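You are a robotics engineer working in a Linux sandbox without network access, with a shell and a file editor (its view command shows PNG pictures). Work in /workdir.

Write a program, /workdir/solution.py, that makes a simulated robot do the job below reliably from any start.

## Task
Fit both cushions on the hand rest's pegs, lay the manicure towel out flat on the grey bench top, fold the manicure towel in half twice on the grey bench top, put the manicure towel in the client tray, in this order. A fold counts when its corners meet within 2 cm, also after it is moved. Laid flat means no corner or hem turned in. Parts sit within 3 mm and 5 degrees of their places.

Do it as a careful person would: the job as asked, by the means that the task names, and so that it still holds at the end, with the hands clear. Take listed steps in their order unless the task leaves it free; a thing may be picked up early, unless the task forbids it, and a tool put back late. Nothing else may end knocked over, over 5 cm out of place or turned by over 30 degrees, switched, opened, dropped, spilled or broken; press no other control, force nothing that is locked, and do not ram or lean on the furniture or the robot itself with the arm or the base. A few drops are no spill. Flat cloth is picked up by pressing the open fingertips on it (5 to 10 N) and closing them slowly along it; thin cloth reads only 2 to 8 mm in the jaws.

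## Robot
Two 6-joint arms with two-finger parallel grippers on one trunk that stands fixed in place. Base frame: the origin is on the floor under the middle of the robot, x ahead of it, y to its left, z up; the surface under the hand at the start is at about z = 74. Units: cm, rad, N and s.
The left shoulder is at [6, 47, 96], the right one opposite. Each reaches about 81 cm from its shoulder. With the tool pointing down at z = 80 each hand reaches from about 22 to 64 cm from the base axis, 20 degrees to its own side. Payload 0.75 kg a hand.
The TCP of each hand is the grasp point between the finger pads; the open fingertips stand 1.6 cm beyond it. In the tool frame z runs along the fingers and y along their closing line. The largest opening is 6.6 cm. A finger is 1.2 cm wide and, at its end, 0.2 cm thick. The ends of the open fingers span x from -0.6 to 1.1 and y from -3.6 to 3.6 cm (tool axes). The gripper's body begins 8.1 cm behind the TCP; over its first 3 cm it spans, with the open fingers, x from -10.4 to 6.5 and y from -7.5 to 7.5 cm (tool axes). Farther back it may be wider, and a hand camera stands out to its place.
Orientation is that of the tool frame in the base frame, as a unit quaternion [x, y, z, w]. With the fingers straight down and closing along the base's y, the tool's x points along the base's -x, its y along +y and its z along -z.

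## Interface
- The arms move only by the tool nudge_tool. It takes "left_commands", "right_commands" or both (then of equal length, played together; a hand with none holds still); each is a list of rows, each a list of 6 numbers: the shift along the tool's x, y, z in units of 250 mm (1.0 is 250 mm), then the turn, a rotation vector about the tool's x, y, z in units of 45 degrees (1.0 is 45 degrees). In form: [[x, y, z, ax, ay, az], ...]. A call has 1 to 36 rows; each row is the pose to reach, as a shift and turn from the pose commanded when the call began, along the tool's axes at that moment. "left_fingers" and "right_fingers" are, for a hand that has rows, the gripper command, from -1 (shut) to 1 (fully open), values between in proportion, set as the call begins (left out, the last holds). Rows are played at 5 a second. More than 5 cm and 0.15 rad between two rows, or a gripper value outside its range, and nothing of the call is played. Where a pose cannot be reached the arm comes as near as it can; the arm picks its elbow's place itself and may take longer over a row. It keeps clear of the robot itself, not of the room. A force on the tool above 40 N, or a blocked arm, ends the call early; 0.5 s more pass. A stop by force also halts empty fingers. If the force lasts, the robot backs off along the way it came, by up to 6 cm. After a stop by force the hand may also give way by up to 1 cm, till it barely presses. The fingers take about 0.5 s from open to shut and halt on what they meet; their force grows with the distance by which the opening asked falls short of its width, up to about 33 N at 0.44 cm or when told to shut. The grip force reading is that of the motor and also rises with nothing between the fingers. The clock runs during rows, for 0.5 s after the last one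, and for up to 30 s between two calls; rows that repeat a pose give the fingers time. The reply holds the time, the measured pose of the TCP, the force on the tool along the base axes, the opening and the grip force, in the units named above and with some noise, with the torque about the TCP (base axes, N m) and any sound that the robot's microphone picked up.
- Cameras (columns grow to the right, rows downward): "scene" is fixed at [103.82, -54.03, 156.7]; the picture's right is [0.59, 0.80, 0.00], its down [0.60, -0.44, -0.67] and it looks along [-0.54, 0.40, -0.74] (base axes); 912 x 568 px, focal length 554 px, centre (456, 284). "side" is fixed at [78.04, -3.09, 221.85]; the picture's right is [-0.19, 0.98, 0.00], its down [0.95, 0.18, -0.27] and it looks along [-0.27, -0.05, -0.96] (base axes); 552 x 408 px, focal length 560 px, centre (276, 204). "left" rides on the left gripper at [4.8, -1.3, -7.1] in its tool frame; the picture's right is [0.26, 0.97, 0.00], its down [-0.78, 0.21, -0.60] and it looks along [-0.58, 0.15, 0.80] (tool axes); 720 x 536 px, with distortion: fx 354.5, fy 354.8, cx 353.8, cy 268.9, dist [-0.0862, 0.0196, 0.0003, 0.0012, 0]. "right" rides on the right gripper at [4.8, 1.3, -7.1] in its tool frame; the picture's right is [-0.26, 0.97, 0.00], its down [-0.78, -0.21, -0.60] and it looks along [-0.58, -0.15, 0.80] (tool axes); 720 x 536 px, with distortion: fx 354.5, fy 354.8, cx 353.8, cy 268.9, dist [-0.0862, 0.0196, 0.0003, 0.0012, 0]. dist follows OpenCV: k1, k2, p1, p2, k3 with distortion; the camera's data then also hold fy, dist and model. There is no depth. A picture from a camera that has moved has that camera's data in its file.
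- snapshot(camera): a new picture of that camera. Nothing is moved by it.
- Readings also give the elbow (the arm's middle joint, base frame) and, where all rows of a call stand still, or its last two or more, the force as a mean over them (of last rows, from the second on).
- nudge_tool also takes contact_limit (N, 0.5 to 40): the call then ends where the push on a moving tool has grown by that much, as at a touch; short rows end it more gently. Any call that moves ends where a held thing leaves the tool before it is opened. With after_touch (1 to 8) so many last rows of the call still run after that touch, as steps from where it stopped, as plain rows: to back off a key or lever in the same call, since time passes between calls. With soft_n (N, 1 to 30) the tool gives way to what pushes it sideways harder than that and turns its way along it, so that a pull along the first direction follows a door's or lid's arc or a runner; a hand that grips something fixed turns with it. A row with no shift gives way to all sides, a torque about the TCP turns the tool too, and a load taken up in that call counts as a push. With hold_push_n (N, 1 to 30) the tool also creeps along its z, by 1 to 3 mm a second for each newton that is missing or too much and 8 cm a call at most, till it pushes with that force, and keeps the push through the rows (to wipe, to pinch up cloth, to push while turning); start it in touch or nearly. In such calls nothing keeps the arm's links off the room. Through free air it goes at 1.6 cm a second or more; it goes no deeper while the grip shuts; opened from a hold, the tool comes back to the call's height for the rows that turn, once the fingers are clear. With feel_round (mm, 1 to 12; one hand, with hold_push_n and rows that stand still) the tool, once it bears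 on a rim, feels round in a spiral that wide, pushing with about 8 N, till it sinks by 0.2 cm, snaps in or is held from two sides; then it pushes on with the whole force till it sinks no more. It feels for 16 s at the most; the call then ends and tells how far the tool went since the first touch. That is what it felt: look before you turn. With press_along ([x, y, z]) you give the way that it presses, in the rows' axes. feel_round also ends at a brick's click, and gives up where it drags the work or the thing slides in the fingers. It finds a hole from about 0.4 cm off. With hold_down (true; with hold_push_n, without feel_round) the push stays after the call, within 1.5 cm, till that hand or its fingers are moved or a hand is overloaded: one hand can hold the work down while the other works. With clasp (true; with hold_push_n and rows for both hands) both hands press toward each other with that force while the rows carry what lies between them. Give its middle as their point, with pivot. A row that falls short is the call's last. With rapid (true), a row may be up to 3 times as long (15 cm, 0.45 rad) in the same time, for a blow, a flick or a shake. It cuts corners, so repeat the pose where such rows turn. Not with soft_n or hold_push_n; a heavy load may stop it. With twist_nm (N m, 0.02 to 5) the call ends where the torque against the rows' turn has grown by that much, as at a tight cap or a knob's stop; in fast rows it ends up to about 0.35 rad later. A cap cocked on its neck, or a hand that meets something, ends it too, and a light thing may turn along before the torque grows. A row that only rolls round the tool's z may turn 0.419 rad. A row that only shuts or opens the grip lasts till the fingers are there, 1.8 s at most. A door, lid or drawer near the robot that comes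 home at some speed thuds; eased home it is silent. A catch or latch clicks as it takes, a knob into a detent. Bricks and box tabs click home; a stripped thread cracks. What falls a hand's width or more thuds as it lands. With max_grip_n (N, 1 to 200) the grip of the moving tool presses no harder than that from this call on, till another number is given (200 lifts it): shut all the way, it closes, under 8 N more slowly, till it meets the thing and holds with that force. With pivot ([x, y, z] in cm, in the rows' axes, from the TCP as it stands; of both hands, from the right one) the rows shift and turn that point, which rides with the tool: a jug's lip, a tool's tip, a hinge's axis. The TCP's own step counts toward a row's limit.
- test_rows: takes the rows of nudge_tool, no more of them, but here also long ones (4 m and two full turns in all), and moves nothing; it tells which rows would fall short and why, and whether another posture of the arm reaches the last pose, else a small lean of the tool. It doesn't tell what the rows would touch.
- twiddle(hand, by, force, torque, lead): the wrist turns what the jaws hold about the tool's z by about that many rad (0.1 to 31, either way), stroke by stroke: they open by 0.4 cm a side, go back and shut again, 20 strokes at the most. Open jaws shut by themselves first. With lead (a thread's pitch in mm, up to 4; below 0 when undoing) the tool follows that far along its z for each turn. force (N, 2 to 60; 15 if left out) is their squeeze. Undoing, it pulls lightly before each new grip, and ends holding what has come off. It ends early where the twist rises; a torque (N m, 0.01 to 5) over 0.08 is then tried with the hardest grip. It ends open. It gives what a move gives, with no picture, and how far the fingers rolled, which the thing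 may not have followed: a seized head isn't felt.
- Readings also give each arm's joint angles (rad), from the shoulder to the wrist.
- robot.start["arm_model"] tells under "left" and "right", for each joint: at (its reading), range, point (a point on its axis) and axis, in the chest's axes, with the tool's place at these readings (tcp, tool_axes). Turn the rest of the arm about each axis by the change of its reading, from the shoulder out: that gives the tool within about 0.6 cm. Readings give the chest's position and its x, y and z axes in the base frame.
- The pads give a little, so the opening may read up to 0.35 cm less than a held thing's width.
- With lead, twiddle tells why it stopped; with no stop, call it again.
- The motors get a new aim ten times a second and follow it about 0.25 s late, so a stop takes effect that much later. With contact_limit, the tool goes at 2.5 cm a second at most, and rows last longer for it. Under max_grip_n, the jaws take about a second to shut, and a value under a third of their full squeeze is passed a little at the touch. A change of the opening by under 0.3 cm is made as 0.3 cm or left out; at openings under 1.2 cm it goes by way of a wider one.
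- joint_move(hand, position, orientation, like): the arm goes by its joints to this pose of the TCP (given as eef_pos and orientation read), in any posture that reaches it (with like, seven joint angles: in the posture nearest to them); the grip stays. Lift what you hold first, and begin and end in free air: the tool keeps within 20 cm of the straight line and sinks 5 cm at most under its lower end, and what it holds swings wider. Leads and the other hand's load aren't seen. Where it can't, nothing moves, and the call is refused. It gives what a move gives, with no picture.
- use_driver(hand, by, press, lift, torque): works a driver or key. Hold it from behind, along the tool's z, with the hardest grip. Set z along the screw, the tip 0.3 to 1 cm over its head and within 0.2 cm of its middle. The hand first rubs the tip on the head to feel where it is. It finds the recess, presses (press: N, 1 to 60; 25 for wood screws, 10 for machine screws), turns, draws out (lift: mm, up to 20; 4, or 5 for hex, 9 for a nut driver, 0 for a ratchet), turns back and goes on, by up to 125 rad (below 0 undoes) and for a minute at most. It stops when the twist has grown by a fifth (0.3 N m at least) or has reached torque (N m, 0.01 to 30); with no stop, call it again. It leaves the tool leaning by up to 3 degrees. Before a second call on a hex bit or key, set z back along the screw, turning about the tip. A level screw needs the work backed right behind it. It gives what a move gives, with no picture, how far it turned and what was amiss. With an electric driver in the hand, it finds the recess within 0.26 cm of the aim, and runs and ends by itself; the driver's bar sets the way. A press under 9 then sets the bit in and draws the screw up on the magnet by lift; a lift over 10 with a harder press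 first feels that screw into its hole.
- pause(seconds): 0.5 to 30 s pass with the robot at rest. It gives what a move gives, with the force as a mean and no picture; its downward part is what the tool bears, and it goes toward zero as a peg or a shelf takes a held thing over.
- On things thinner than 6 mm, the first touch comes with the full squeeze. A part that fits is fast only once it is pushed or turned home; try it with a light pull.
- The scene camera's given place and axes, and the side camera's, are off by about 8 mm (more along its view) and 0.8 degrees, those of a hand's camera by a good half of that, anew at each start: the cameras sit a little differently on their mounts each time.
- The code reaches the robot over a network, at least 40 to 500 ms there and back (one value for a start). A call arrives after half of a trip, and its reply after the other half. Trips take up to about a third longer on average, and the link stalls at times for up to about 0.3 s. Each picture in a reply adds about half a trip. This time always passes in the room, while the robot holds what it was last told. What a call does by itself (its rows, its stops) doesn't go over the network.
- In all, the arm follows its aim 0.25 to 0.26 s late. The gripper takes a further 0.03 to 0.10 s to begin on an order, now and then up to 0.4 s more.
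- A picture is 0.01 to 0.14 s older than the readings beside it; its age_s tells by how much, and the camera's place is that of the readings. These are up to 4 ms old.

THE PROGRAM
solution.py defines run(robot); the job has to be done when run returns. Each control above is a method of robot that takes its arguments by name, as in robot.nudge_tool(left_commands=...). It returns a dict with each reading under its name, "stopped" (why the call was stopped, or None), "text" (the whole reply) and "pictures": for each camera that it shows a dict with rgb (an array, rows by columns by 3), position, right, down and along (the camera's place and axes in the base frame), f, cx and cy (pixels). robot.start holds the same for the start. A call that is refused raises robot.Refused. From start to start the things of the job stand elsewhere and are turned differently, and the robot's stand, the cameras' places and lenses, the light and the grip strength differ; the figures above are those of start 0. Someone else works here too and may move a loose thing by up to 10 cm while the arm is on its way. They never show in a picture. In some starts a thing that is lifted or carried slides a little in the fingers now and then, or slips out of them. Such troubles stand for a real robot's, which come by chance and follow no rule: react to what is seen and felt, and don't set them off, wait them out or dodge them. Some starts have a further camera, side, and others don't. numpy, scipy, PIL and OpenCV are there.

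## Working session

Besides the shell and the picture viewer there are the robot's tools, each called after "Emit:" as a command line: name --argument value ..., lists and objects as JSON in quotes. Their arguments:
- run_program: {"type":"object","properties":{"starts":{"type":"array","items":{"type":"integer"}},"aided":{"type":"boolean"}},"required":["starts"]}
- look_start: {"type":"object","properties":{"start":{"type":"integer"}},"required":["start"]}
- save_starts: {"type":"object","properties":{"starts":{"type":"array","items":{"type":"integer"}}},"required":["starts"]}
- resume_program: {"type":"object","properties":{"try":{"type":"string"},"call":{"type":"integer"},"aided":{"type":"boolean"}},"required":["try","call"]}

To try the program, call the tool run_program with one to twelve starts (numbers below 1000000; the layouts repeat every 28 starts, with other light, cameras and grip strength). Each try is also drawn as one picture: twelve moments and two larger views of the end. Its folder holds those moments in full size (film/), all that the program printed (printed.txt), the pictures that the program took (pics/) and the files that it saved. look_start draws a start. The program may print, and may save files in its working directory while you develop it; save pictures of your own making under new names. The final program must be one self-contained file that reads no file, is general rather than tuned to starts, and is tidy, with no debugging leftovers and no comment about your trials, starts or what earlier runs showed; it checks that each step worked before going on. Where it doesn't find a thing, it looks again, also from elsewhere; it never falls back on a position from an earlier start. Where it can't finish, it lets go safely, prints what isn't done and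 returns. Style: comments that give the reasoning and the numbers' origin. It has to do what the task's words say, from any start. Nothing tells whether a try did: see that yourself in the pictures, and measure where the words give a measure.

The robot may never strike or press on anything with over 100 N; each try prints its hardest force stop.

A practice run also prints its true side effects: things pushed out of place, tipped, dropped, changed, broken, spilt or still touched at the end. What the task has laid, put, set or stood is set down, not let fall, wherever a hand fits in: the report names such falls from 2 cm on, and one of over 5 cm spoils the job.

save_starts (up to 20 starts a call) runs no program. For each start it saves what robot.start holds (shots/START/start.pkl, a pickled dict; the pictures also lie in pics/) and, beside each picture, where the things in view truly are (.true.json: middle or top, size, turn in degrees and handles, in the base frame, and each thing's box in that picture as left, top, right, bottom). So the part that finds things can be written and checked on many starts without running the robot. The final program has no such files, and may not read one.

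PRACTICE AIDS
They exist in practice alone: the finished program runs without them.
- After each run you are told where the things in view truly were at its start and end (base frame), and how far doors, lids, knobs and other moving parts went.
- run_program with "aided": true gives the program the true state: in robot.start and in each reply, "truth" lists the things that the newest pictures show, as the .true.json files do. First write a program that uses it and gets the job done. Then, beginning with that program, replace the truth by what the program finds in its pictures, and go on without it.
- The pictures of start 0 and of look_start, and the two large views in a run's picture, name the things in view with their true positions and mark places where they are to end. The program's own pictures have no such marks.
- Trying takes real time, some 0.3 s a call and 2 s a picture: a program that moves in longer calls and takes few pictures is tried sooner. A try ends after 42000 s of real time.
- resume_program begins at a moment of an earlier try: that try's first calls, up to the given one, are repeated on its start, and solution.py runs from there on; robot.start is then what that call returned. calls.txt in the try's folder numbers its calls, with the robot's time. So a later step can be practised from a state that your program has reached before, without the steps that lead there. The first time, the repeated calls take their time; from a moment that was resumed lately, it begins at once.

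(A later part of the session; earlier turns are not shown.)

```bash
cd /workdir && ls runs | tail -5 && wc -l src/*.py dev/*.py && cat dev/cur && cat dev/y.py
```

```text
060_start5
061_start5
062_start5
063_start5
064_start5
    32 src/10_head.py
   148 src/20_geometry.py
    79 src/30_arm.py
   185 src/40_vision.py
   238 src/50_rig.py
   157 src/60_survey.py
   256 src/70_cushions.py
   118 src/75_room.py
    82 src/80_towel.py
     1 dev/_blob.py
    16 dev/a1.py
    15 dev/a2.py
    24 dev/a3.py
    18 dev/a4.py
    15 dev/a5.py
     8 dev/a6.py
    25 dev/a7.py
    10 dev/a8.py
     9 dev/b1.py
    20 dev/b2.py
    15 dev/b3.py
    11 dev/c1.py
     6 dev/c2.py
    32 dev/col.py
    22 dev/e1.py
    23 dev/e2.py
    25 dev/e3.py
    17 dev/e4.py
    38 dev/err1.py
    38 dev/err2.py
    13 dev/fing.py
    37 dev/fing2.py
    25 dev/fitrest0.py
    65 dev/h.py
    23 dev/kin.py
    45 dev/ld.py
    64 dev/lib0.py
    37 dev/mock.py
    15 dev/mont.py
    34 dev/ov.py
     1 dev/p.py
    17 dev/sq.py
     6 dev/t1.py
    23 dev/t10.py
     4 dev/t11.py
    11 dev/t12.py
    10 dev/t13.py
    15 dev/t14.py
    21 dev/t15.py
    62 dev/t16.py
    72 dev/t17.py
    57 dev/t18.py
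    60 dev/t19.py
    39 dev/t2.py
    24 dev/t20.py
    20 dev/t3.py
     8 dev/t4.py
    12 dev/t5.py
    25 dev/t6.py
     2 dev/t7.py
    32 dev/t7a.py
     9 dev/t8.py
    13 dev/t9.py
    11 dev/t_spot.py
    25 dev/vis0.py
    60 dev/vis1.py
    62 dev/x.py
    89 dev/y.py
    52 dev/z.py
  2883 total
042_start5 318 dev/y.py dev/z.py dev/p.py dev/t20.py
OFF=np.array([.7,.25])
def roll_of(rig,h): return np.arcsin(rig.pose(h).R[2,1])
def rock(rig,h,point,by,F=8,rows=2):
    R=rig.pose(h).R; axis=R.T@unit(np.cross(R[:,1],UP)); down=unit(point-rig.arms[h].shoulder)
    way=unit(np.cross(np.cross(UP,down),down)); way*=-np.sign(way[2])
    shift=R.T@((point-rig.tips(h))*[1,1,0])
    rig.send({h+'_commands':[list(shift/25)+list(axis*by/(np.pi/4))]*rows},None,dict(hold_push_n=F,press_along=(R.T@way).tolist(),pivot=TIP.tolist()))
    return roll_of(rig,h),rig.tips(h)[2]-74
def press(rig,hand,pose,F=8):
    pt=pose.apply(TIP); E=lambda: rig.tips(hand)-pt
    rig.settle(hand,pose.shifted(1.6*UP),0.12)
    rig.move(hand,pose.shifted(0.4*UP),speed=0.4); b=E()
    r,z=rock(rig,hand,pt,0,rows=6); c=E(); r0=r
    r1,z1=rock(rig,hand,pt,.035-r); d=E(); r2,z2=rock(rig,hand,pt,-.04-r1); r=r2; e=E()
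    level=(r1+r2)/2+(z2-z1)/(rig.arms[hand].opening+.7); k=0
    while abs(level-r)>.005 and k<4: r,z=rock(rig,hand,pt,level-r); k+=1
    log('  press',hand,b,c,d,e,E(),'first %.1f level %.1f roll %.1f'%tuple(np.degrees([r0,level,r])),k,rig.arms[hand].force)
def shut(rig,hands,soft=6):
    rig.hold(hands,14,{h:0 for h in hands},max_grip_n=soft); a=[rig.arms[h].opening for h in hands]
    rig.hold(hands,4,{h:0 for h in hands},max_grip_n=33); log('  shut',a,[rig.arms[h].opening for h in hands],np.degrees([roll_of(rig,h) for h in hands]))
def pair(rig,grips,xy,height,yaw,tilt=0):
    out={}
    for h,(along,axes) in grips.items():
        arm=rig.arms[h]; point=at_height(np.array(xy)+along*direction(yaw+np.pi/2),height)
        poses=[tip_pose(point,about_z(yaw)@about_y(-t)@axes) for t in np.radians(sorted(np.arange(-66,67,3),key=lambda t:abs(t-tilt)))]
        out[h]=next((p for p in poses if arm.ease(p)>0.3),max(poses,key=arm.ease))
    return out
def run_two(rig,goals,speed=2):
    rig.follow({h:[g[h] for g in goals] for h in HANDS},speed=speed)
def span(rig): return norm(rig.tips('left')-rig.tips('right'))
def lay(rig,G,end_xy,yaw,L,ramp=10,end=.6,speed=2.5,top=1.0,tilt=0):
    P=lambda d,hh: pair(rig,G,np.array(end_xy)+d*direction(yaw),hh,yaw,tilt)
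    run_two(rig,[P(L-2.5+ramp,L+5)],2); rig.hold(HANDS,3); run_two(rig,[P(L-2.5+ramp,L+top)],1); tw(rig,'start'); log('span',span(rig))
    run_two(rig,[P(L-2.5+ramp/2,L+top/2-1.25),P(L-2.5,L-2.5),P((L-1.5)/2,(L-1)/2),P(1,1.5)],speed); run_two(rig,[P(0,end)],1)
    k=tw(rig,'laid'); log(dist(k),np.degrees([np.arccos(-rig.pose(h).R[2,2]) for h in HANDS]),'span',span(rig))
def let_go(rig,tag):
    rig.hold(HANDS,4,{h:2.5 for h in HANDS})
    rig.follow({h:[rig.pose(h).shifted(-4*rig.pose(h).R[:,2]),rig.pose(h).shifted(-4*rig.pose(h).R[:,2]+[0,8*side(h),10])] for h in HANDS},speed=1.5)
    rig.park(); k=tw(rig,tag); log('DIST',dist(k)); rig.look('side'); return k
def dist(c): return np.array([norm(c[i]-c[j]) for i,j in ((0,3),(1,2),(0,1),(3,2),(0,2),(1,3))])
def pat(rig,h,xy,F=8):
    pose=level_pose(rig,h,at_height(xy,0),bearing(rig,h,xy),0,0,[rest_obstacle(rig)])
    rig.travel({h:pose.shifted(5*UP)},grips={h:0}); rig.move(h,pose.shifted(.4*UP),speed=.8)
    rig.hold([h],6,hold_push_n=F,press_along=(pose.R.T@-UP).tolist()); rig.move(h,rig.pose(h).shifted(5*UP),speed=1.5)
def hang(rig,P,yaw,height,pull):
    T={h:rig.tips(h)[:2] for h in HANDS}; c=(T['left']+T['right'])/2
    d=norm(P['left'].apply(TIP)-P['right'].apply(TIP))
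    grips=lambda d:{h:(side(h)*d/2,about_z(-yaw)@P[h].R) for h in HANDS}
    run_two(rig,[pair(rig,grips(d),c,hh,yaw) for hh in (4,height-1)],1.5); s0=span(rig)
    run_two(rig,[pair(rig,grips(d+pull),c,height,yaw)],.5); rig.hold(HANDS,3)
    k=tw(rig,'hang'); L=rig.tips('left')[2]-k[:,2].mean(); log('L',L,dist(k),'span',d,s0,span(rig))
    return grips(span(rig)),c,L
def fold1(rig,pl,pr,end_xy,op=5,ramp=10,pull=1.2):
    yaw=angle_of(pl-pr)-np.pi/2; pts={'left':pl,'right':pr}
    P={h:level_pose(rig,h,at_height(pts[h],0),yaw-side(h)*np.pi/2,0,op,period=2*np.pi) for h in HANDS}
    rig.travel({h:P[h].shifted(5*UP) for h in HANDS},grips={h:op for h in HANDS},max_grip_n=33)
    for h in HANDS: press(rig,h,P[h])
    tw(rig,'pressed'); shut(rig,HANDS); tw(rig,'pinched')
    G,c,L=hang(rig,P,yaw,18,pull)
    lay(rig,G,end_xy,0,12.2,ramp); return let_go(rig,'fold 1')
def fold2(rig,pn,pf,op=5,ln=10,pull=.5,tilt=25):
    yaw=angle_of(pf-pn)
    P={'left':tip_pose(at_height(pn,0),tool_axes(yaw+np.pi,-np.radians(ln))),'right':tip_pose(at_height(pf,0),tool_axes(yaw,0))}
    log('ease',np.array([rig.arms[h].ease(P[h]) for h in HANDS]))
    rig.travel({'right':P['right'].shifted(5*UP),'left':P['left'].shifted([0,18,8])},grips={h:op for h in HANDS},max_grip_n=33)
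    press(rig,'right',P['right'])
    rig.move('left',P['left'].shifted([-1,0,4]),P['left'].shifted(2*UP),speed=1.5)
    press(rig,'left',P['left']); tw(rig,'pressed')
    shut(rig,HANDS); tw(rig,'pinched')
    G,c,L=hang(rig,P,yaw+np.pi/2,24,pull)
    lay(rig,G,(c[0],-14),np.pi/2,18.4,end=.8,tilt=tilt); return let_go(rig,'fold 2')
LEVEL={'left':.003,'right':-.008}
def quick(rig,h,pose,F=8):
    pt=pose.apply(TIP)
    rig.settle(h,pose.shifted(1.6*UP),0.12); rig.move(h,pose.shifted(0.4*UP),speed=0.4)
    r,z=rock(rig,h,pt,0,F,rows=6); k=0
    while abs(LEVEL[h]-r)>.005 and k<4: r,z=rock(rig,h,pt,LEVEL[h]-r,F); k+=1
    return np.r_[rig.tips(h)-pt,np.degrees(r)]
def soft_shut(rig,hands,soft=6):
    for k in range(5):
        b=[rig.arms[h].opening for h in hands]; rig.hold(hands,6,{h:0 for h in hands},max_grip_n=soft); a=[rig.arms[h].opening for h in hands]
        if k and max(np.array(b)-a)<.15: break
    rig.hold(hands,4,{h:0 for h in hands},max_grip_n=33); return a,[rig.arms[h].opening for h in hands]
def relieve(rig,h):
    rock(rig,h,rig.tips(h),0,F=1,rows=7)
def go(rig,h,*poses,speed=.8):
    for _ in range(2):
        if rig.play(rig.paths({h:poses},speed)): return
        poses=poses[-1:]
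```

```bash
cd /workdir && cat dev/z.py dev/t20.py dev/h.py && cat r.sh p.sh b.sh
```

```text
def own(rig,tag):
    k=tw(rig,tag); return k+np.r_[OFF,0]
def tilted(rig,h,point,axes):
    arm,outward=rig.arms[h],bearing(rig,h,point)
    poses=[tip_pose(point,about_z(outward)@about_y(-t)@about_z(-outward)@axes) for t in np.radians(sorted(np.arange(-30,90,3),key=abs))]
    return next((p for p in poses if arm.ease(p)>0.4),max(poses,key=arm.ease))
def down(rig,h,pose,F=8):
    pt=pose.apply(TIP)
    rig.move(h,pose.shifted(1.5*UP),speed=1.5); rig.settle(h,pose.shifted(1.5*UP),0.2); rig.move(h,pose.shifted(0.3*UP),speed=0.6)
    r,z=rock(rig,h,pt,0,F,rows=5); k=0
    want=np.arcsin(pose.R[2,1])
    while abs(r-want)>.012 and k<2: r,z=rock(rig,h,pt,1.3*(want-r),F); k+=1
    log('  down',h,rig.tips(h)-pt,np.degrees(r),k)
def rx(a): return rotation([np.radians(a),0,0])
def square_corner(points,guess,outs):
    outs=np.array(outs,float); c=np.array(guess,float)
    for reach in (3,1.5,.8):
        for i in (0,1):
            a,b=(points-c)@outs[i],(points-c)@outs[1-i]
            on=(abs(a)<reach)&(b<-.8-reach/3)&(b>-3-reach)
            if on.sum()>5: c=c+np.median(a[on])*outs[i]
            elif reach<1: log('no edge',i)
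    return c
def shut_shift(rig,shifts,soft=12):
    call={h+'_commands':rig.rows(h,[rig.aim(h).shifted(np.array(s)*f) for f in (.35,.6,.85,1,1)]) for h,s in shifts.items()}
    rig.send(call,{h:0 for h in shifts},dict(max_grip_n=soft)); rig.hold(list(shifts),1,{h:0 for h in shifts},max_grip_n=33)
def close(rig,hands):
    rig.hold(hands,5,{h:0 for h in hands},max_grip_n=12); rig.hold(hands,1,{h:0 for h in hands},max_grip_n=33)
def fit_rect(points,place,half,scales=(2,.7,.25)):
    values={'p':np.array(place,float),'h':np.array(half,float)}
    f=lambda v,s: box_distance(unplaced(v['p'],points),v['h'])
    robust_fit([(['p','h'],f)],values,{'p':(values['p'].copy(),PLACE_PRIOR),'h':(values['h'].copy(),1.0)},scales)
    log('rect',values['p'][:2],np.degrees(values['p'][2]),2*values['h'],len(points),np.percentile(abs(f(values,1)),[50,90]))
    return values['p'],values['h']
def edge_at(points,place,sign,guess,wide=2):
    u=unplaced(place,points); on=(abs(u[:,1])<wide)&(abs(sign*u[:,0]-guess)<2)
    e=np.median(sign*u[on,0]) if on.sum()>4 else guess
    log('  edge',sign,e,guess,on.sum()); return e
def transfer(rig,guess,tray):
    o=np.pi/4; A=tool_axes(o,0)
    rig.travel({'right':tip_pose(at_height(guess+[-1,-1],9),A)},grips={'right':6.6},max_grip_n=33)
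    c=square_corner(towel_edge(rig.look('right'),.6),guess,[[0,-1],[-1,0]]); log('corner',c,guess); pr=c+2.8*direction(o)
    down(rig,'right',tip_pose(at_height(pr,0),A)); rig.look('right')
    close(rig,['right']); relieve(rig,'right'); rig.look('right'); k=own(rig,'apex')
    end=placed(tray,np.array([-10,7.])+2.8*np.array([.707,-.707])); a=tray[2]-np.radians(35); u=direction(a)
    def go_(pts,speed=2):
        rig.move('right',*[tilted(rig,'right',at_height(p,hh),tool_axes(b,0)) for p,hh,b in pts],speed=speed); k=own(rig,'carry'); log(dist(k)); rig.look('side'); return k
    go_([(pr,3,o),(pr+[2,3],12,o),(pr+[7,10],22,o),(pr+[8,12],27,o)])
    k=go_([(end+25*u,27,a)]); rig.hold(['right'],3); k=own(rig,'hang'); L=np.clip(rig.tips('right')[2]-k[:,2].mean(),20,24); log('L',L)
    go_([(end+25*u,L+1.4,a),(end+(L-2.5)*u,L-2,a),(end+L/2*u,L/2+.5,a),(end+u,2.5,a),(end,1.6,a)])
    rig.hold(['right'],3,{'right':2.2}); rig.move('right',rig.pose('right').shifted(3*UP),rig.pose('right').shifted(20*UP),speed=2)
    k=own(rig,'tray'); log('RES',dist(k)); rig.look('right'); rig.look('side'); clock(rig)
@guarded
def run(robot):
    rig,_=restore(robot,BLOB); clock(rig)
    mid=(rig.tips('left')+rig.tips('right'))[:2]/2
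    rig.hold(HANDS,2,{h:2.5 for h in HANDS}); rig.rise(HANDS,4); rig.follow({h:[rig.pose(h).shifted([5,0,9])] for h in HANDS},grips={h:6.6 for h in HANDS}); k=own(rig,'fold 1')
    pl,half=fit_rect(np.concatenate([towel_edge(rig.look(h),.3) for h in HANDS]),np.r_[mid+[6,0],0],[6.8,19.6])
    ty=angle_of(k[[0,3]].mean(0)-k[[1,2]].mean(0))-np.pi/2; tp=np.r_[k[:,:2].mean(0)-[.4,.3]-6.6*direction(ty),ty]; log('truth',tp[:2],np.degrees(ty))
    if norm(tp[:2]-pl[:2])>1.3 or abs(ty-pl[2])>.035: pl,half=tp,np.array([6.8,19.6]); log('USING TRUTH')
    yaw=pl[2]
    R={'left':tool_axes(yaw+np.pi,-np.radians(10)),'right':tool_axes(yaw,0)}
    P=lambda h,x,hh=0: tip_pose(at_height(placed(pl,np.array([x,0.])),hh),R[h])
    rig.travel({'right':P('right',half[0],4),'left':P('left',-half[0],9).shifted([0,16,0])},grips={h:OP for h in HANDS},max_grip_n=33)
    e=edge_at(towel_edge(rig.look('right'),.4),pl,1,half[0])
    rig.move('right',P('right',e-1.1,1.5),P('right',e-1.1,.4),speed=.8); rock(rig,'right',P('right',e-1.1).apply(TIP),0,6,rows=5)
    rock(rig,'right',P('right',e-1.1-PUSH/2).apply(TIP),0,6,rows=3); rock(rig,'right',P('right',e-1.1-PUSH).apply(TIP),0,6,rows=3); log('pushed',rig.tips('right')-P('right',e-1.1).apply(TIP)); rig.look('right')
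    rig.move('right',rig.pose('right').shifted(2*UP),P('right',e,3.5),speed=1.2); own(rig,'pushed')
    e=edge_at(towel_edge(rig.look('right'),.15),pl,1,e-.3,1.5)
    G={'right':P('right',e-.75)}; press(rig,'right',G['right']); rig.look('right')
    rig.move('left',P('left',-half[0]-.5,4)); f=edge_at(towel_edge(rig.look('left'),.4),pl,-1,half[0])
    G['left']=P('left',-f+1.4); press(rig,'left',G['left']); rig.look('left'); tw(rig,'pressed')
    close(rig,HANDS); tw(rig,'pinched'); rig.look('right'); rig.look('left')
    G,c,L=hang(rig,G,yaw+np.pi/2,24,.5); rig.look('side')
    lay(rig,G,(c[0],-14),np.pi/2,20.2-OP/2,end=.8,tilt=25); k=let_go(rig,'fold 2'); log('RES',dist(k)); clock(rig)
    if dist(k).max()<4.5: transfer(rig,np.array([c[0]-6.7,-15.5]),np.array([45.9,-38.25,np.radians(6)]))
# dev harness
import pickle,time,base64,traceback
np.set_printoptions(precision=2,suppress=True,linewidth=200)
_TIMES=open('times.txt','w')
class Counter:
    def __init__(s,robot,n=0,start=None):
        s.r=robot; s.n=n; s.start=start or robot.start; s.Refused=robot.Refused; s.last=robot.start; s.truth={}; s.log=[]
    def __getattr__(s,k):
        f=getattr(s.r,k)
        def g(**a):
            s.n+=1; w=time.time(); r=f(**a); s.last=r; s.t=r.get('time',s.__dict__.get('t',0)); print(s.n,k,'%.1f %.1f'%(s.t,time.time()-w),file=_TIMES,flush=True)
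            if r.get('stopped') and not a.get('feel_round'): print(f'   [{s.n}] STOP',r['stopped'])
            for key in r:
                if 'out of reach' in key: print(f'   [{s.n}]',key)
            for l in r['text'].splitlines():
                if 'sound' in l or 'heard' in l: print(f'   [{s.n}]',l)
            for t in r.get('truth',[]) or []: s.truth[t['name'] if 'name' in t else str(t)[:20]]=t
            return r
        return g
_look=Rig.look
LOOKS=[]
def _look2(self,camera):
    v=_look(self,camera)
    LOOKS.append(dict(n=self.robot.n,camera=camera,pose=tuple(v.pose),given=tuple(v.given),grey=v.grey,truth=self.robot.last.get('truth'),hands={h:tuple(self.pose(h)) for h in HANDS},opening={h:self.arms[h].opening for h in HANDS}))
    pickle.dump(LOOKS,open('looks.pkl','wb'))
    return v
Rig.look=_look2
def checkpoint(rig,name,**extra):
    n=rig.robot.n
    st=dict(n=n,values=rig.values,greys=rig.greys,fixed=rig.fixed_cameras,extra=extra,
      more={k:v for k,v in rig.__dict__.items() if k not in ('robot','arms','fixed_cameras','priors','sightings','greys','values','first_views')},
      arms={h:{k:(('P',)+tuple(v) if isinstance(v,Pose) else v) for k,v in a.__dict__.items()} for h,a in rig.arms.items()})
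    pickle.dump(st,open(f'cp_{name}.pkl','wb')); name.isdigit() or log(f'== checkpoint {name} call {n}')
def restore(robot,blob):
    st=pickle.loads(base64.b64decode(blob)); rig=Rig.__new__(Rig)
    rig.robot=Counter(robot,st['n']); rig.values=st['values']; rig.greys=st['greys']; rig.fixed_cameras=st['fixed']; rig.priors={}; rig.sightings=[]; rig.arms={}
    rig.__dict__.update(st['more'])
    for h,d in st['arms'].items():
        a=Arm.__new__(Arm); a.__dict__.update({k:(Pose(*v[1:]) if isinstance(v,tuple) and len(v) and isinstance(v[0],str) else v) for k,v in d.items()}); rig.arms[h]=a
    return rig,st['extra']
def show_cal(rig):
    for k,v in rig.values.items(): log(k,np.degrees(v) if 'joints' in k else (np.r_[v[:3],np.degrees(v[3:])] if len(v)==6 else np.r_[v[:2],np.degrees(v[2])]))
    log('res',np.array([np.median(abs(f(rig.values,1))) for _,f in rig.sightings]))
_LOG=open('log.txt','w')
def log(*a): print(*a,file=_LOG,flush=True)
def things(rig,name): return [t for t in (rig.robot.last.get('truth') or []) if t['name']==name]

def guarded(f):
    def g(robot):
        try: f(robot)
        except Exception as e: log(traceback.format_exc()); print('EXC',repr(e))
    return g
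def tw(rig,tag='',cam='scene'):
    v=rig.look(cam); t=things(rig,'manicure towel')
    if t: log(tag,'n',rig.robot.n,'corners',t[0]['own_corners'],'open',t[0]['lies_open'],'top',t[0]['top_z'],'jaws',[rig.arms[h].opening for h in HANDS],'tips',rig.tips('left'),rig.tips('right'))
    checkpoint(rig,str(rig.robot.n))
    return np.array(t[0]['own_corners']) if t else None
import copy
def probe(rig,paths):
    arms=copy.deepcopy(rig.arms)
    call={h+'_commands':rig.rows(h,p) for h,p in paths.items()}
    rig.arms=arms
    r=rig.robot.r.test_rows(**call); return r['text'] if isinstance(r,dict) else r
_T0=time.time()
def clock(rig,tag=''): log('clock',tag,'wall %.0f sim %.0f n %d'%(time.time()-_T0,getattr(rig.robot,'__dict__').get('t',0),rig.robot.n))
#!/bin/bash
# r.sh RUN CHECKPOINT devfile : build a resume program
cd /workdir; echo "BLOB='$(base64 -w0 runs/$1/cp_$2.pkl)'" > dev/_blob.py; ./b.sh dev/h.py dev/_blob.py "${@:3}"
python3 -c "
import pickle; print('call',pickle.load(open('runs/$1/cp_$2.pkl','rb'))['n'])"
#!/bin/bash
# p.sh "params" : print the last run's RES lines, then build the next variant
cd /workdir; R=$(ls runs | tail -1); grep -hE "^RES|Error|Failed" runs/$R/log.txt | sed "s/^/$R /" | cut -c1-330
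[ -n "$1" ] && { echo "$1" > dev/p.py; ./r.sh $(cat dev/cur) >/dev/null; }; true
#!/bin/bash
cd /workdir; cat src/[1-9]*.py "$@" > solution.py; python3 -m py_compile solution.py
```

```bash
cd /workdir && cat src/10_head.py src/20_geometry.py src/30_arm.py src/40_vision.py
```

```text
"""Fit two cushions on a hand rest, spread a towel, fold it twice and put it in the tray.

Units are cm, rad and N unless a name says degrees; all places are in the base frame.
"""
from collections import namedtuple
from itertools import chain

import cv2
import numpy as np
from scipy.ndimage import gaussian_filter1d, map_coordinates
from scipy.spatial.transform import Rotation

HANDS = ("left", "right")
BENCH_Z = 74.0          # given height of the work surface
MAX_OPENING = 6.6       # given
TIP = np.array([0.35, 0.0, 1.6])    # the middle between the fingertips, in the tool frame

# Sizes of the things, measured in close pictures of them.
REST_HALF = (9.0, 3.2)  # half length and half width over the legs
PLATE_TOP = 5.0         # the plate's height over the bench
PEG_HEIGHT = 1.2
SEAT_OFFSET = 4.5       # from the rest's middle to the middle of each pair of pegs
CUSHION = (8.6, 5.2, 3.6)
TOWEL_LONG, TOWEL_SHORT = 36.0, 26.0
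TRAY_HALF = (11.0, 14.0)
TRAY_RIM, TRAY_FLOOR = 2.2, 0.4


class Failed(Exception):
    """A step did not work; the text says what was seen."""


# ---------------------------------------------------------------- geometry

UP = np.array([0.0, 0.0, 1.0])


class Pose(namedtuple("Pose", "p R")):
    """A place and a rotation matrix."""

    def __matmul__(self, other):
        return Pose(self.p + self.R @ other.p, self.R @ other.R)

    def inverse(self):
        return Pose(-self.R.T @ self.p, self.R.T)

    def apply(self, points):
        return np.asarray(points, float) @ self.R.T + self.p

    def shifted(self, by):
        return Pose(self.p + by, self.R)

    def towards(self, other, share):
        turn = rotvec(self.R.T @ other.R)
        return Pose(self.p + share * (other.p - self.p), self.R @ rotation(share * turn))


def rotation(vector):
    return cv2.Rodrigues(np.asarray(vector, float))[0]


def rotvec(matrix):
    return Rotation.from_matrix(matrix).as_rotvec()


def about_y(angle):
    c, s = np.cos(angle), np.sin(angle)
    return np.array([[c, 0, s], [0, 1, 0], [-s, 0, c]])


def about_z(angle):
    c, s = np.cos(angle), np.sin(angle)
    return np.array([[c, -s, 0], [s, c, 0], [0, 0, 1]])


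def small_pose(six):
    """The pose given by a shift and a rotation vector."""
    return Pose(np.asarray(six[:3], float), rotation(six[3:]))


def flat_pose(place, z=BENCH_Z):
    """The pose of a thing that stands at (x, y, yaw)."""
    return Pose(np.array([place[0], place[1], z]), about_z(place[2]))


def tool_axes(heading, lean=0.0):
    """Fingers down, then leaning by `lean` toward `heading`, the way the hand camera looks.

    The closing line stays level, so both fingertips meet a level surface together.
    """
    return about_z(heading) @ about_y(np.pi - lean)


def tip_pose(point, axes):
    """The TCP pose that puts the middle between the fingertips at a point."""
    return Pose(np.asarray(point, float) - axes @ TIP, axes)


def at_height(xy, height):
    return np.array([xy[0], xy[1], BENCH_Z + height])


def norm(vector):
    return np.linalg.norm(vector, axis=-1)


def unit(vector):
    return vector / np.maximum(norm(vector), 1e-9)[..., None]


def direction(angle):
    return np.array([np.cos(angle), np.sin(angle)])


def angle_of(vector):
    return np.arctan2(vector[1], vector[0])


def wrap(angle, period=2 * np.pi):
    return (angle + period / 2) % period - period / 2


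def grid(*axes):
    return np.stack(np.meshgrid(*axes, indexing="ij"), -1).reshape(-1, len(axes)).astype(float)


def box_distance(points, half):
    """Signed distance of points from a box round the origin."""
    beyond = np.abs(points) - half
    return norm(np.maximum(beyond, 0)) + np.minimum(beyond.max(-1), 0)


def hull_distance(corners, points):
    """Signed distance of 2-D points from the convex hull of some corners."""
    hull = corners[cv2.convexHull(corners.astype(np.float32), returnPoints=False)[:, 0]]
    edges = np.roll(hull, -1, 0) - hull
    normals = unit(np.c_[edges[:, 1], -edges[:, 0]])
    return (points @ normals.T - (hull * normals).sum(1)).max(1)


def robust_fit(groups, values, priors, scales, rounds=6):
    """Gauss-Newton fit with Cauchy weights; changes the blocks named in `priors`.

    groups: (names, function) pairs, the function giving residuals for `values`.
    priors: name -> (mean, spread).  scales: the residual sizes still trusted, coarse to fine.
    """
    span, size = {}, 0
    for name in priors:
        span[name] = slice(size, size + len(values[name]))
        size += len(values[name])
    mean = np.concatenate([np.broadcast_to(priors[n][0], len(values[n])) for n in priors])
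    spread = np.concatenate([np.broadcast_to(priors[n][1], len(values[n])) for n in priors])
    for scale in scales:
        for _ in range(rounds):
            now = np.concatenate([values[n] for n in priors])
            normal, slope = np.diag(spread ** -2.0), (now - mean) / spread ** 2
            for names, function in groups:
                misfit = function(values, scale)
                columns, jacobian = [], []
                for name in (n for n in names if n in span):
                    for k in range(len(values[name])):
                        nudged = values[name].copy()
                        nudged[k] += 1e-5
                        change = (function({**values, name: nudged}, scale) - misfit) / 1e-5
                        jacobian.append(np.where(np.abs(change) < 1e4, change, 0))
                        columns.append(span[name].start + k)
                if not columns or not len(misfit):
                    continue
                # Points of one outline share their errors: it counts as 20 points at most.
                weight = min(1, 20 / len(misfit)) / (scale ** 2 + misfit ** 2)
                jacobian = np.array(jacobian)
                normal[np.ix_(columns, columns)] += (jacobian * weight) @ jacobian.T
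                slope[columns] += (jacobian * weight) @ misfit
            step = -np.linalg.solve(normal, slope)
            for name in priors:
                values[name] = values[name] + step[span[name]]
            if step @ normal @ step < 0.01:
                break


# ---------------------------------------------------------------- the arms

# How far each joint (waist to wrist roll) stays behind its command, a little under the dead
# band that the joint readings show, so that making up for it does not overshoot.
FRICTION = np.array([0.0025, 0.016, 0.004, 0.002, 0.003, 0.002])
ROW_SHIFT, ROW_TURN = 3.2, 0.10     # the limits of 5 cm and 0.15 rad, less room for FRICTION
MAX_ROWS = 36


class Arm:
    """Closed-form kinematics of one arm, and the state of its command."""

    def __init__(self, name, start):
        self.name = name
        model = start["arm_model"][name]
        points = np.array(model["point"])
        self.shoulder = points[1] + start["chest position"]
        upper = points[3] - points[1]
        self.upper, self.fore = norm(upper), norm(points[5] - points[3])
        self.hand = norm(model["tcp"] - points[5])
        self.bend = np.arctan2(norm(upper[:2]), upper[2]) - model["at"][1]
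        self.limits = np.delete(np.array(model["range"]), 2, axis=0)
        self.update(start)
        self.mount = self.read.inverse() @ camera_pose(start["pictures"][name])
        self.aim = self.joints(self.read)   # the joint readings last asked for
        self.lag = np.zeros(6)              # what the command adds to them against friction
        self.pressing = False               # True while something keeps the tool from its aim

    def update(self, reply):
        self.read = Pose(np.array(reply[self.name + "_eef_pos"]),
                         Rotation.from_quat(reply[self.name + "_orientation"]).as_matrix())
        self.opening = reply[self.name + "_opening"]
        self.force = np.array(reply[self.name + "_wrist_force"])

    def links(self, q):
        """Elbow, wrist and tool pose at joint angles q."""
        plane = about_z(q[0])
        elbow = self.shoulder + self.upper * plane @ about_y(q[1] + self.bend)[:, 2]
        forearm = plane @ about_y(q[1] + q[2])
        wrist = elbow + self.fore * forearm[:, 2]
        axes = forearm @ about_z(q[3]) @ about_y(q[4]) @ about_z(q[5])
        return elbow, wrist, Pose(wrist + self.hand * axes[:, 2], axes)

    def pose_at(self, q):
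        return self.links(q)[2]

    def joints(self, pose):
        """Joint angles for a pose, elbow up; the arm is stretched toward one out of reach."""
        to_wrist = pose.p - self.hand * pose.R[:, 2] - self.shoulder
        span = min(norm(to_wrist), self.upper + self.fore - 1e-6)
        slope = np.arctan2(norm(to_wrist[:2]), to_wrist[2])
        spread = (self.upper ** 2 - self.fore ** 2) / span
        upper = slope - np.arccos(np.clip((span + spread) / (2 * self.upper), -1, 1))
        fore = slope + np.arccos(np.clip((span - spread) / (2 * self.fore), -1, 1))
        waist, shoulder = angle_of(to_wrist), upper - self.bend
        wrist = (about_z(waist) @ about_y(fore)).T @ pose.R
        return np.array([waist, shoulder, fore - shoulder, angle_of(wrist[:2, 2]),
                         np.arccos(np.clip(wrist[2, 2], -1, 1)),
                         np.arctan2(wrist[2, 1], -wrist[2, 0])])

    def joint_errors(self, q, errors):
        """True minus read joint angles: six offsets, and sag of shoulder and elbow."""
        reach = np.sin(q[1] + self.bend) * self.upper + np.sin(q[1] + q[2]) * self.fore
        return errors[:6] + np.array([0, errors[6], errors[7], 0, 0, 0]) * (reach - 50) / 50

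    def true_pose(self, read, errors):
        q = self.joints(read)
        return self.pose_at(q + self.joint_errors(q, errors))

    def ease(self, pose):
        """How comfortably the arm holds a pose: below 0 it cannot, from 1 on with room to spare."""
        q = self.joints(pose)
        stretch = self.upper + self.fore - norm(pose.p - self.hand * pose.R[:, 2] - self.shoulder)
        room = np.minimum(q - self.limits[:, 0], self.limits[:, 1] - q).min()
        # Near a straight wrist (q[4] = 0) the forearm would have to spin, so that is kept off.
        return min((stretch - 1.0) / 3.0, (room - 0.15) / 0.2, (q[4] - 0.2) / 0.3,
                   (1.9 - abs(q[3])) / 0.6)


# ---------------------------------------------------------------- pictures

# A colour's excess over grey as a weighted sum of red, green and blue.  It is linear, so
# its half-way point across a blurred edge is the edge itself.
TINTS = {"cushion": (-0.6, 1.0, -0.4), "brass": (0.5, 0.5, -1.0), "towel": (0.4, -1.0, 0.6)}
DARK = 58       # fingers and deep shadows stay under this brightness; the bench is over 100
WORK_AREA = grid(np.arange(36, 70), np.arange(-60, 40), [BENCH_Z])  # mostly bare bench


def camera_pose(picture):
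    axes = np.array([picture["right"], picture["down"], picture["along"]]).T
    return Pose(np.array(picture["position"], float), Rotation.from_matrix(axes).as_matrix())


class View:
    """One picture with its lens, its pose and its colours balanced on the grey bench."""

    def __init__(self, camera, picture, grey=None):
        self.camera = camera
        self.given = self.pose = camera_pose(picture)
        self.focal = np.array([picture["f"], picture.get("fy", picture["f"])])
        self.centre = np.array([picture["cx"], picture["cy"]])
        self.dist = np.array(picture.get("dist", np.zeros(5)), float)
        rgb = np.asarray(picture["rgb"], np.float32)
        self.size = np.array(rgb.shape[1::-1])
        self.grey = self.bench_colour(rgb) if grey is None else grey
        self.rgb = rgb / self.grey
        smooth = cv2.GaussianBlur(self.rgb, (0, 0), 1.0)
        self.brightness = smooth.mean(-1)
        # Log ratios to green do not change with shade; the 6 calms the noise in the dark.
        logs = np.log(smooth + 6)
        self.red, self.blue = logs[..., 0] - logs[..., 1], logs[..., 2] - logs[..., 1]
        self.fingers = np.zeros(self.brightness.shape, np.uint8)

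    def mark_fingers(self, tool, opening):
        """Note where the camera's own fingers show, with a margin."""
        for sign in (-1, 1):
            finger = np.r_[grid([-0.3, 1.0], [-0.1, 0.3], [1.7]), grid([-2.5, 2.3], [0.2, 3.0], [-4.5])]
            pixels = self.pixels(tool.apply((finger + [0, opening / 2, 0]) * [1, sign, 1]))[0]
            cv2.fillConvexPoly(self.fingers, cv2.convexHull(pixels.astype(np.int32)), 1)

    def bench_colour(self, rgb):
        pixels, seen = self.pixels(WORK_AREA)
        u, v = pixels[seen].round().astype(int).T
        colours = cv2.GaussianBlur(rgb, (0, 0), 1.5)[v, u]
        colours = colours[colours.mean(1) > DARK]
        if len(colours) < 100:
            return np.ones(3, np.float32)
        return np.median(colours / colours.mean(1, keepdims=True), 0)

    def distort(self, ideal):
        k1, k2, p1, p2, k3 = self.dist
        x, y = ideal[..., 0], ideal[..., 1]
        r2 = np.minimum(x * x + y * y, 4)
        gain = 1 + r2 * (k1 + r2 * (k2 + r2 * k3))
        return np.stack([x * gain + 2 * p1 * x * y + p2 * (r2 + 2 * x * x),
                         y * gain + p1 * (r2 + 2 * y * y) + 2 * p2 * x * y], -1)

    def ideal(self, pixels):
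        """Pixels as x/z and y/z of their rays, free of distortion."""
        seen = (np.asarray(pixels, float) - self.centre) / self.focal
        ideal = seen.copy()
        for _ in range(8):
            ideal += seen - self.distort(ideal)
        return ideal

    def pixels(self, points):
        """Where points show, and whether that is inside the picture."""
        local = self.pose.inverse().apply(points)
        pixels = self.distort(local[..., :2] / np.maximum(local[..., 2:], 1e-3))
        pixels = pixels * self.focal + self.centre
        return pixels, (local[..., 2] > 0) & ((pixels >= 1) & (pixels < self.size - 2)).all(-1)

    def rays(self, pixels):
        ideal = self.ideal(pixels)
        return np.concatenate([ideal, np.ones_like(ideal[..., :1])], -1) @ self.pose.R.T

    def on_plane(self, pixels, height):
        """x and y of what pixels show, if it lies at a height over the bench."""
        rays = self.rays(pixels)
        drop = (BENCH_Z + height - self.pose.p[2]) / np.minimum(rays[..., 2:], -1e-3)
        return (self.pose.p + rays * drop)[..., :2]

    def mask(self, kind):
        """Pixels of one material; the bounds lie about half way from grey to its colour.

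        As (red, blue) the towel is near (0.2, 0.33), a cushion (-0.29, -0.18), brass
        (0.25, -0.72) and the wooden floor (0.16, -0.26).
        """
        if kind == "towel":
            found = (self.red + self.blue > 0.22) & (self.blue > 0.1)
            found &= (self.fingers == 0) | (self.brightness > DARK)     # the fingers mirror it
        elif kind == "cushion":
            found = (self.red < -0.08) & (self.blue < -0.03) & (self.red + self.blue < -0.16)
            found &= self.red < 0.6 * self.blue
        else:
            found = self.blue + 0.6 * self.red < -0.27
        return cv2.morphologyEx(found.astype(np.uint8), cv2.MORPH_OPEN, np.ones((3, 3), np.uint8))

    def contours(self, kind):
        found = cv2.findContours(self.mask(kind), cv2.RETR_EXTERNAL, cv2.CHAIN_APPROX_NONE)[0]
        return [c[:, 0].astype(float) for c in found if len(c) >= 30]

    def outline(self, kind, contour):
        """A contour moved onto the colour edge, and which of its points are true edges.

        Points next to a finger, a deep shadow or the picture's border are not.
        """
        tint = cv2.GaussianBlur(self.rgb @ np.float32(TINTS[kind]), (0, 0), 0.7)
        points, outward = snap_to_edge(contour, tint)
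        true = sample(self.brightness, points + 5 * outward) > DARK
        return points, true & ((contour > 4) & (contour < self.size - 5)).all(1)

    def edge_points(self, kind, contours, hiding=None):
        """Up to about 200 true edge points of some contours, in ideal coordinates.

        Points next to a material that may be hiding this one are left out.
        """
        outlines = [self.outline(kind, contour) for contour in contours]
        points = np.concatenate([np.zeros((0, 2))] + [p[true] for p, true in outlines])
        if hiding:
            points = points[sample(cv2.dilate(self.mask(hiding), np.ones((17, 17))), points) == 0]
        return self.ideal(points[::1 + len(points) // 200])


def sample(image, pixels):
    return map_coordinates(image, [pixels[..., 1], pixels[..., 0]], order=1, mode="nearest")


def snap_to_edge(contour, image):
    """Contour points moved to where the image falls off outward, and that outward direction."""
    points = gaussian_filter1d(contour, 1.5, axis=0, mode="wrap")
    along = unit(np.roll(points, -2, 0) - np.roll(points, 2, 0))
    outward = np.c_[-along[:, 1], along[:, 0]]
    steps = np.arange(-5, 5.1, 0.5)
    middles = (steps[1:] + steps[:-1]) / 2
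    profile = sample(image, points[:, None] + steps[:, None] * outward[:, None])
    fall = np.maximum(-np.diff(profile), 0) * np.exp(-(middles / 4) ** 2)
    fall = np.maximum(fall - 0.4 * fall.max(1, keepdims=True), 0)
    offset = (fall * middles).sum(1) / (fall.sum(1) + 1e-9)
    return points + offset[:, None] * outward, outward


def fingertip_shape():
    """The last 3.6 cm of both open fingers in the tool frame, as fitted to their outline."""
    return [np.r_[grid([-0.14, 0.86], side * (MAX_OPENING / 2 + np.array([0, 0.18])), [1.6]),
                  grid([-1.37, 1.58], side * (MAX_OPENING / 2 + np.array([0.33, 1.72])), [-2.0])]
            for side in (-1, 1)]


def rest_shape():
    """Plate and legs as boxes; the legs stand 3 mm lower than the plate, on 1 mm of felt."""
    length, width = REST_HALF
    legs = [grid([end * (length - 0.55), end * length], [-width, width], [0.1, PLATE_TOP - 0.3])
            for end in (-1, 1)]
    return [grid([-length, length], [-2.66, 2.66], [PLATE_TOP - 0.45, PLATE_TOP])] + legs


def cushion_shape():
    """A box with rounded corners and a domed top, as fitted to its outline."""
    half, height, corner, top, foot = np.array([4.27, 2.56]), 3.86, 0.92, 1.44, 0.26
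    quarter = np.linspace(0, np.pi / 2, 5)
    rings = [(top * (1 - np.cos(a)), height - top * (1 - np.sin(a))) for a in quarter]
    rings += [(0, foot), (foot, 0)]
    points = [np.r_[sign * (half - corner + (corner - inset) * direction(a)), z]
              for inset, z in rings for a in quarter for sign in grid([-1, 1], [-1, 1])]
    return [np.array(points)]


FINGERTIP_SHAPE, REST_SHAPE, CUSHION_SHAPE = fingertip_shape(), rest_shape(), cushion_shape()


def outline_misfit(shape, in_camera, points, scale):
    """Distances, in hand-camera pixels, of edge points from the outline of convex parts."""
    distances = []
    for part in shape:
        local = in_camera.apply(part)
        distances.append(hull_distance(local[:, :2] / np.maximum(local[:, 2:], 0.5), points))
    distances = 355 * np.array(distances)
    if scale > 2:
        return distances.min(0)
    # Close to the fit any part's edge will do: a leg's face can mirror the bench and vanish.
    return distances[np.abs(distances).argmin(0), np.arange(len(points))]
```

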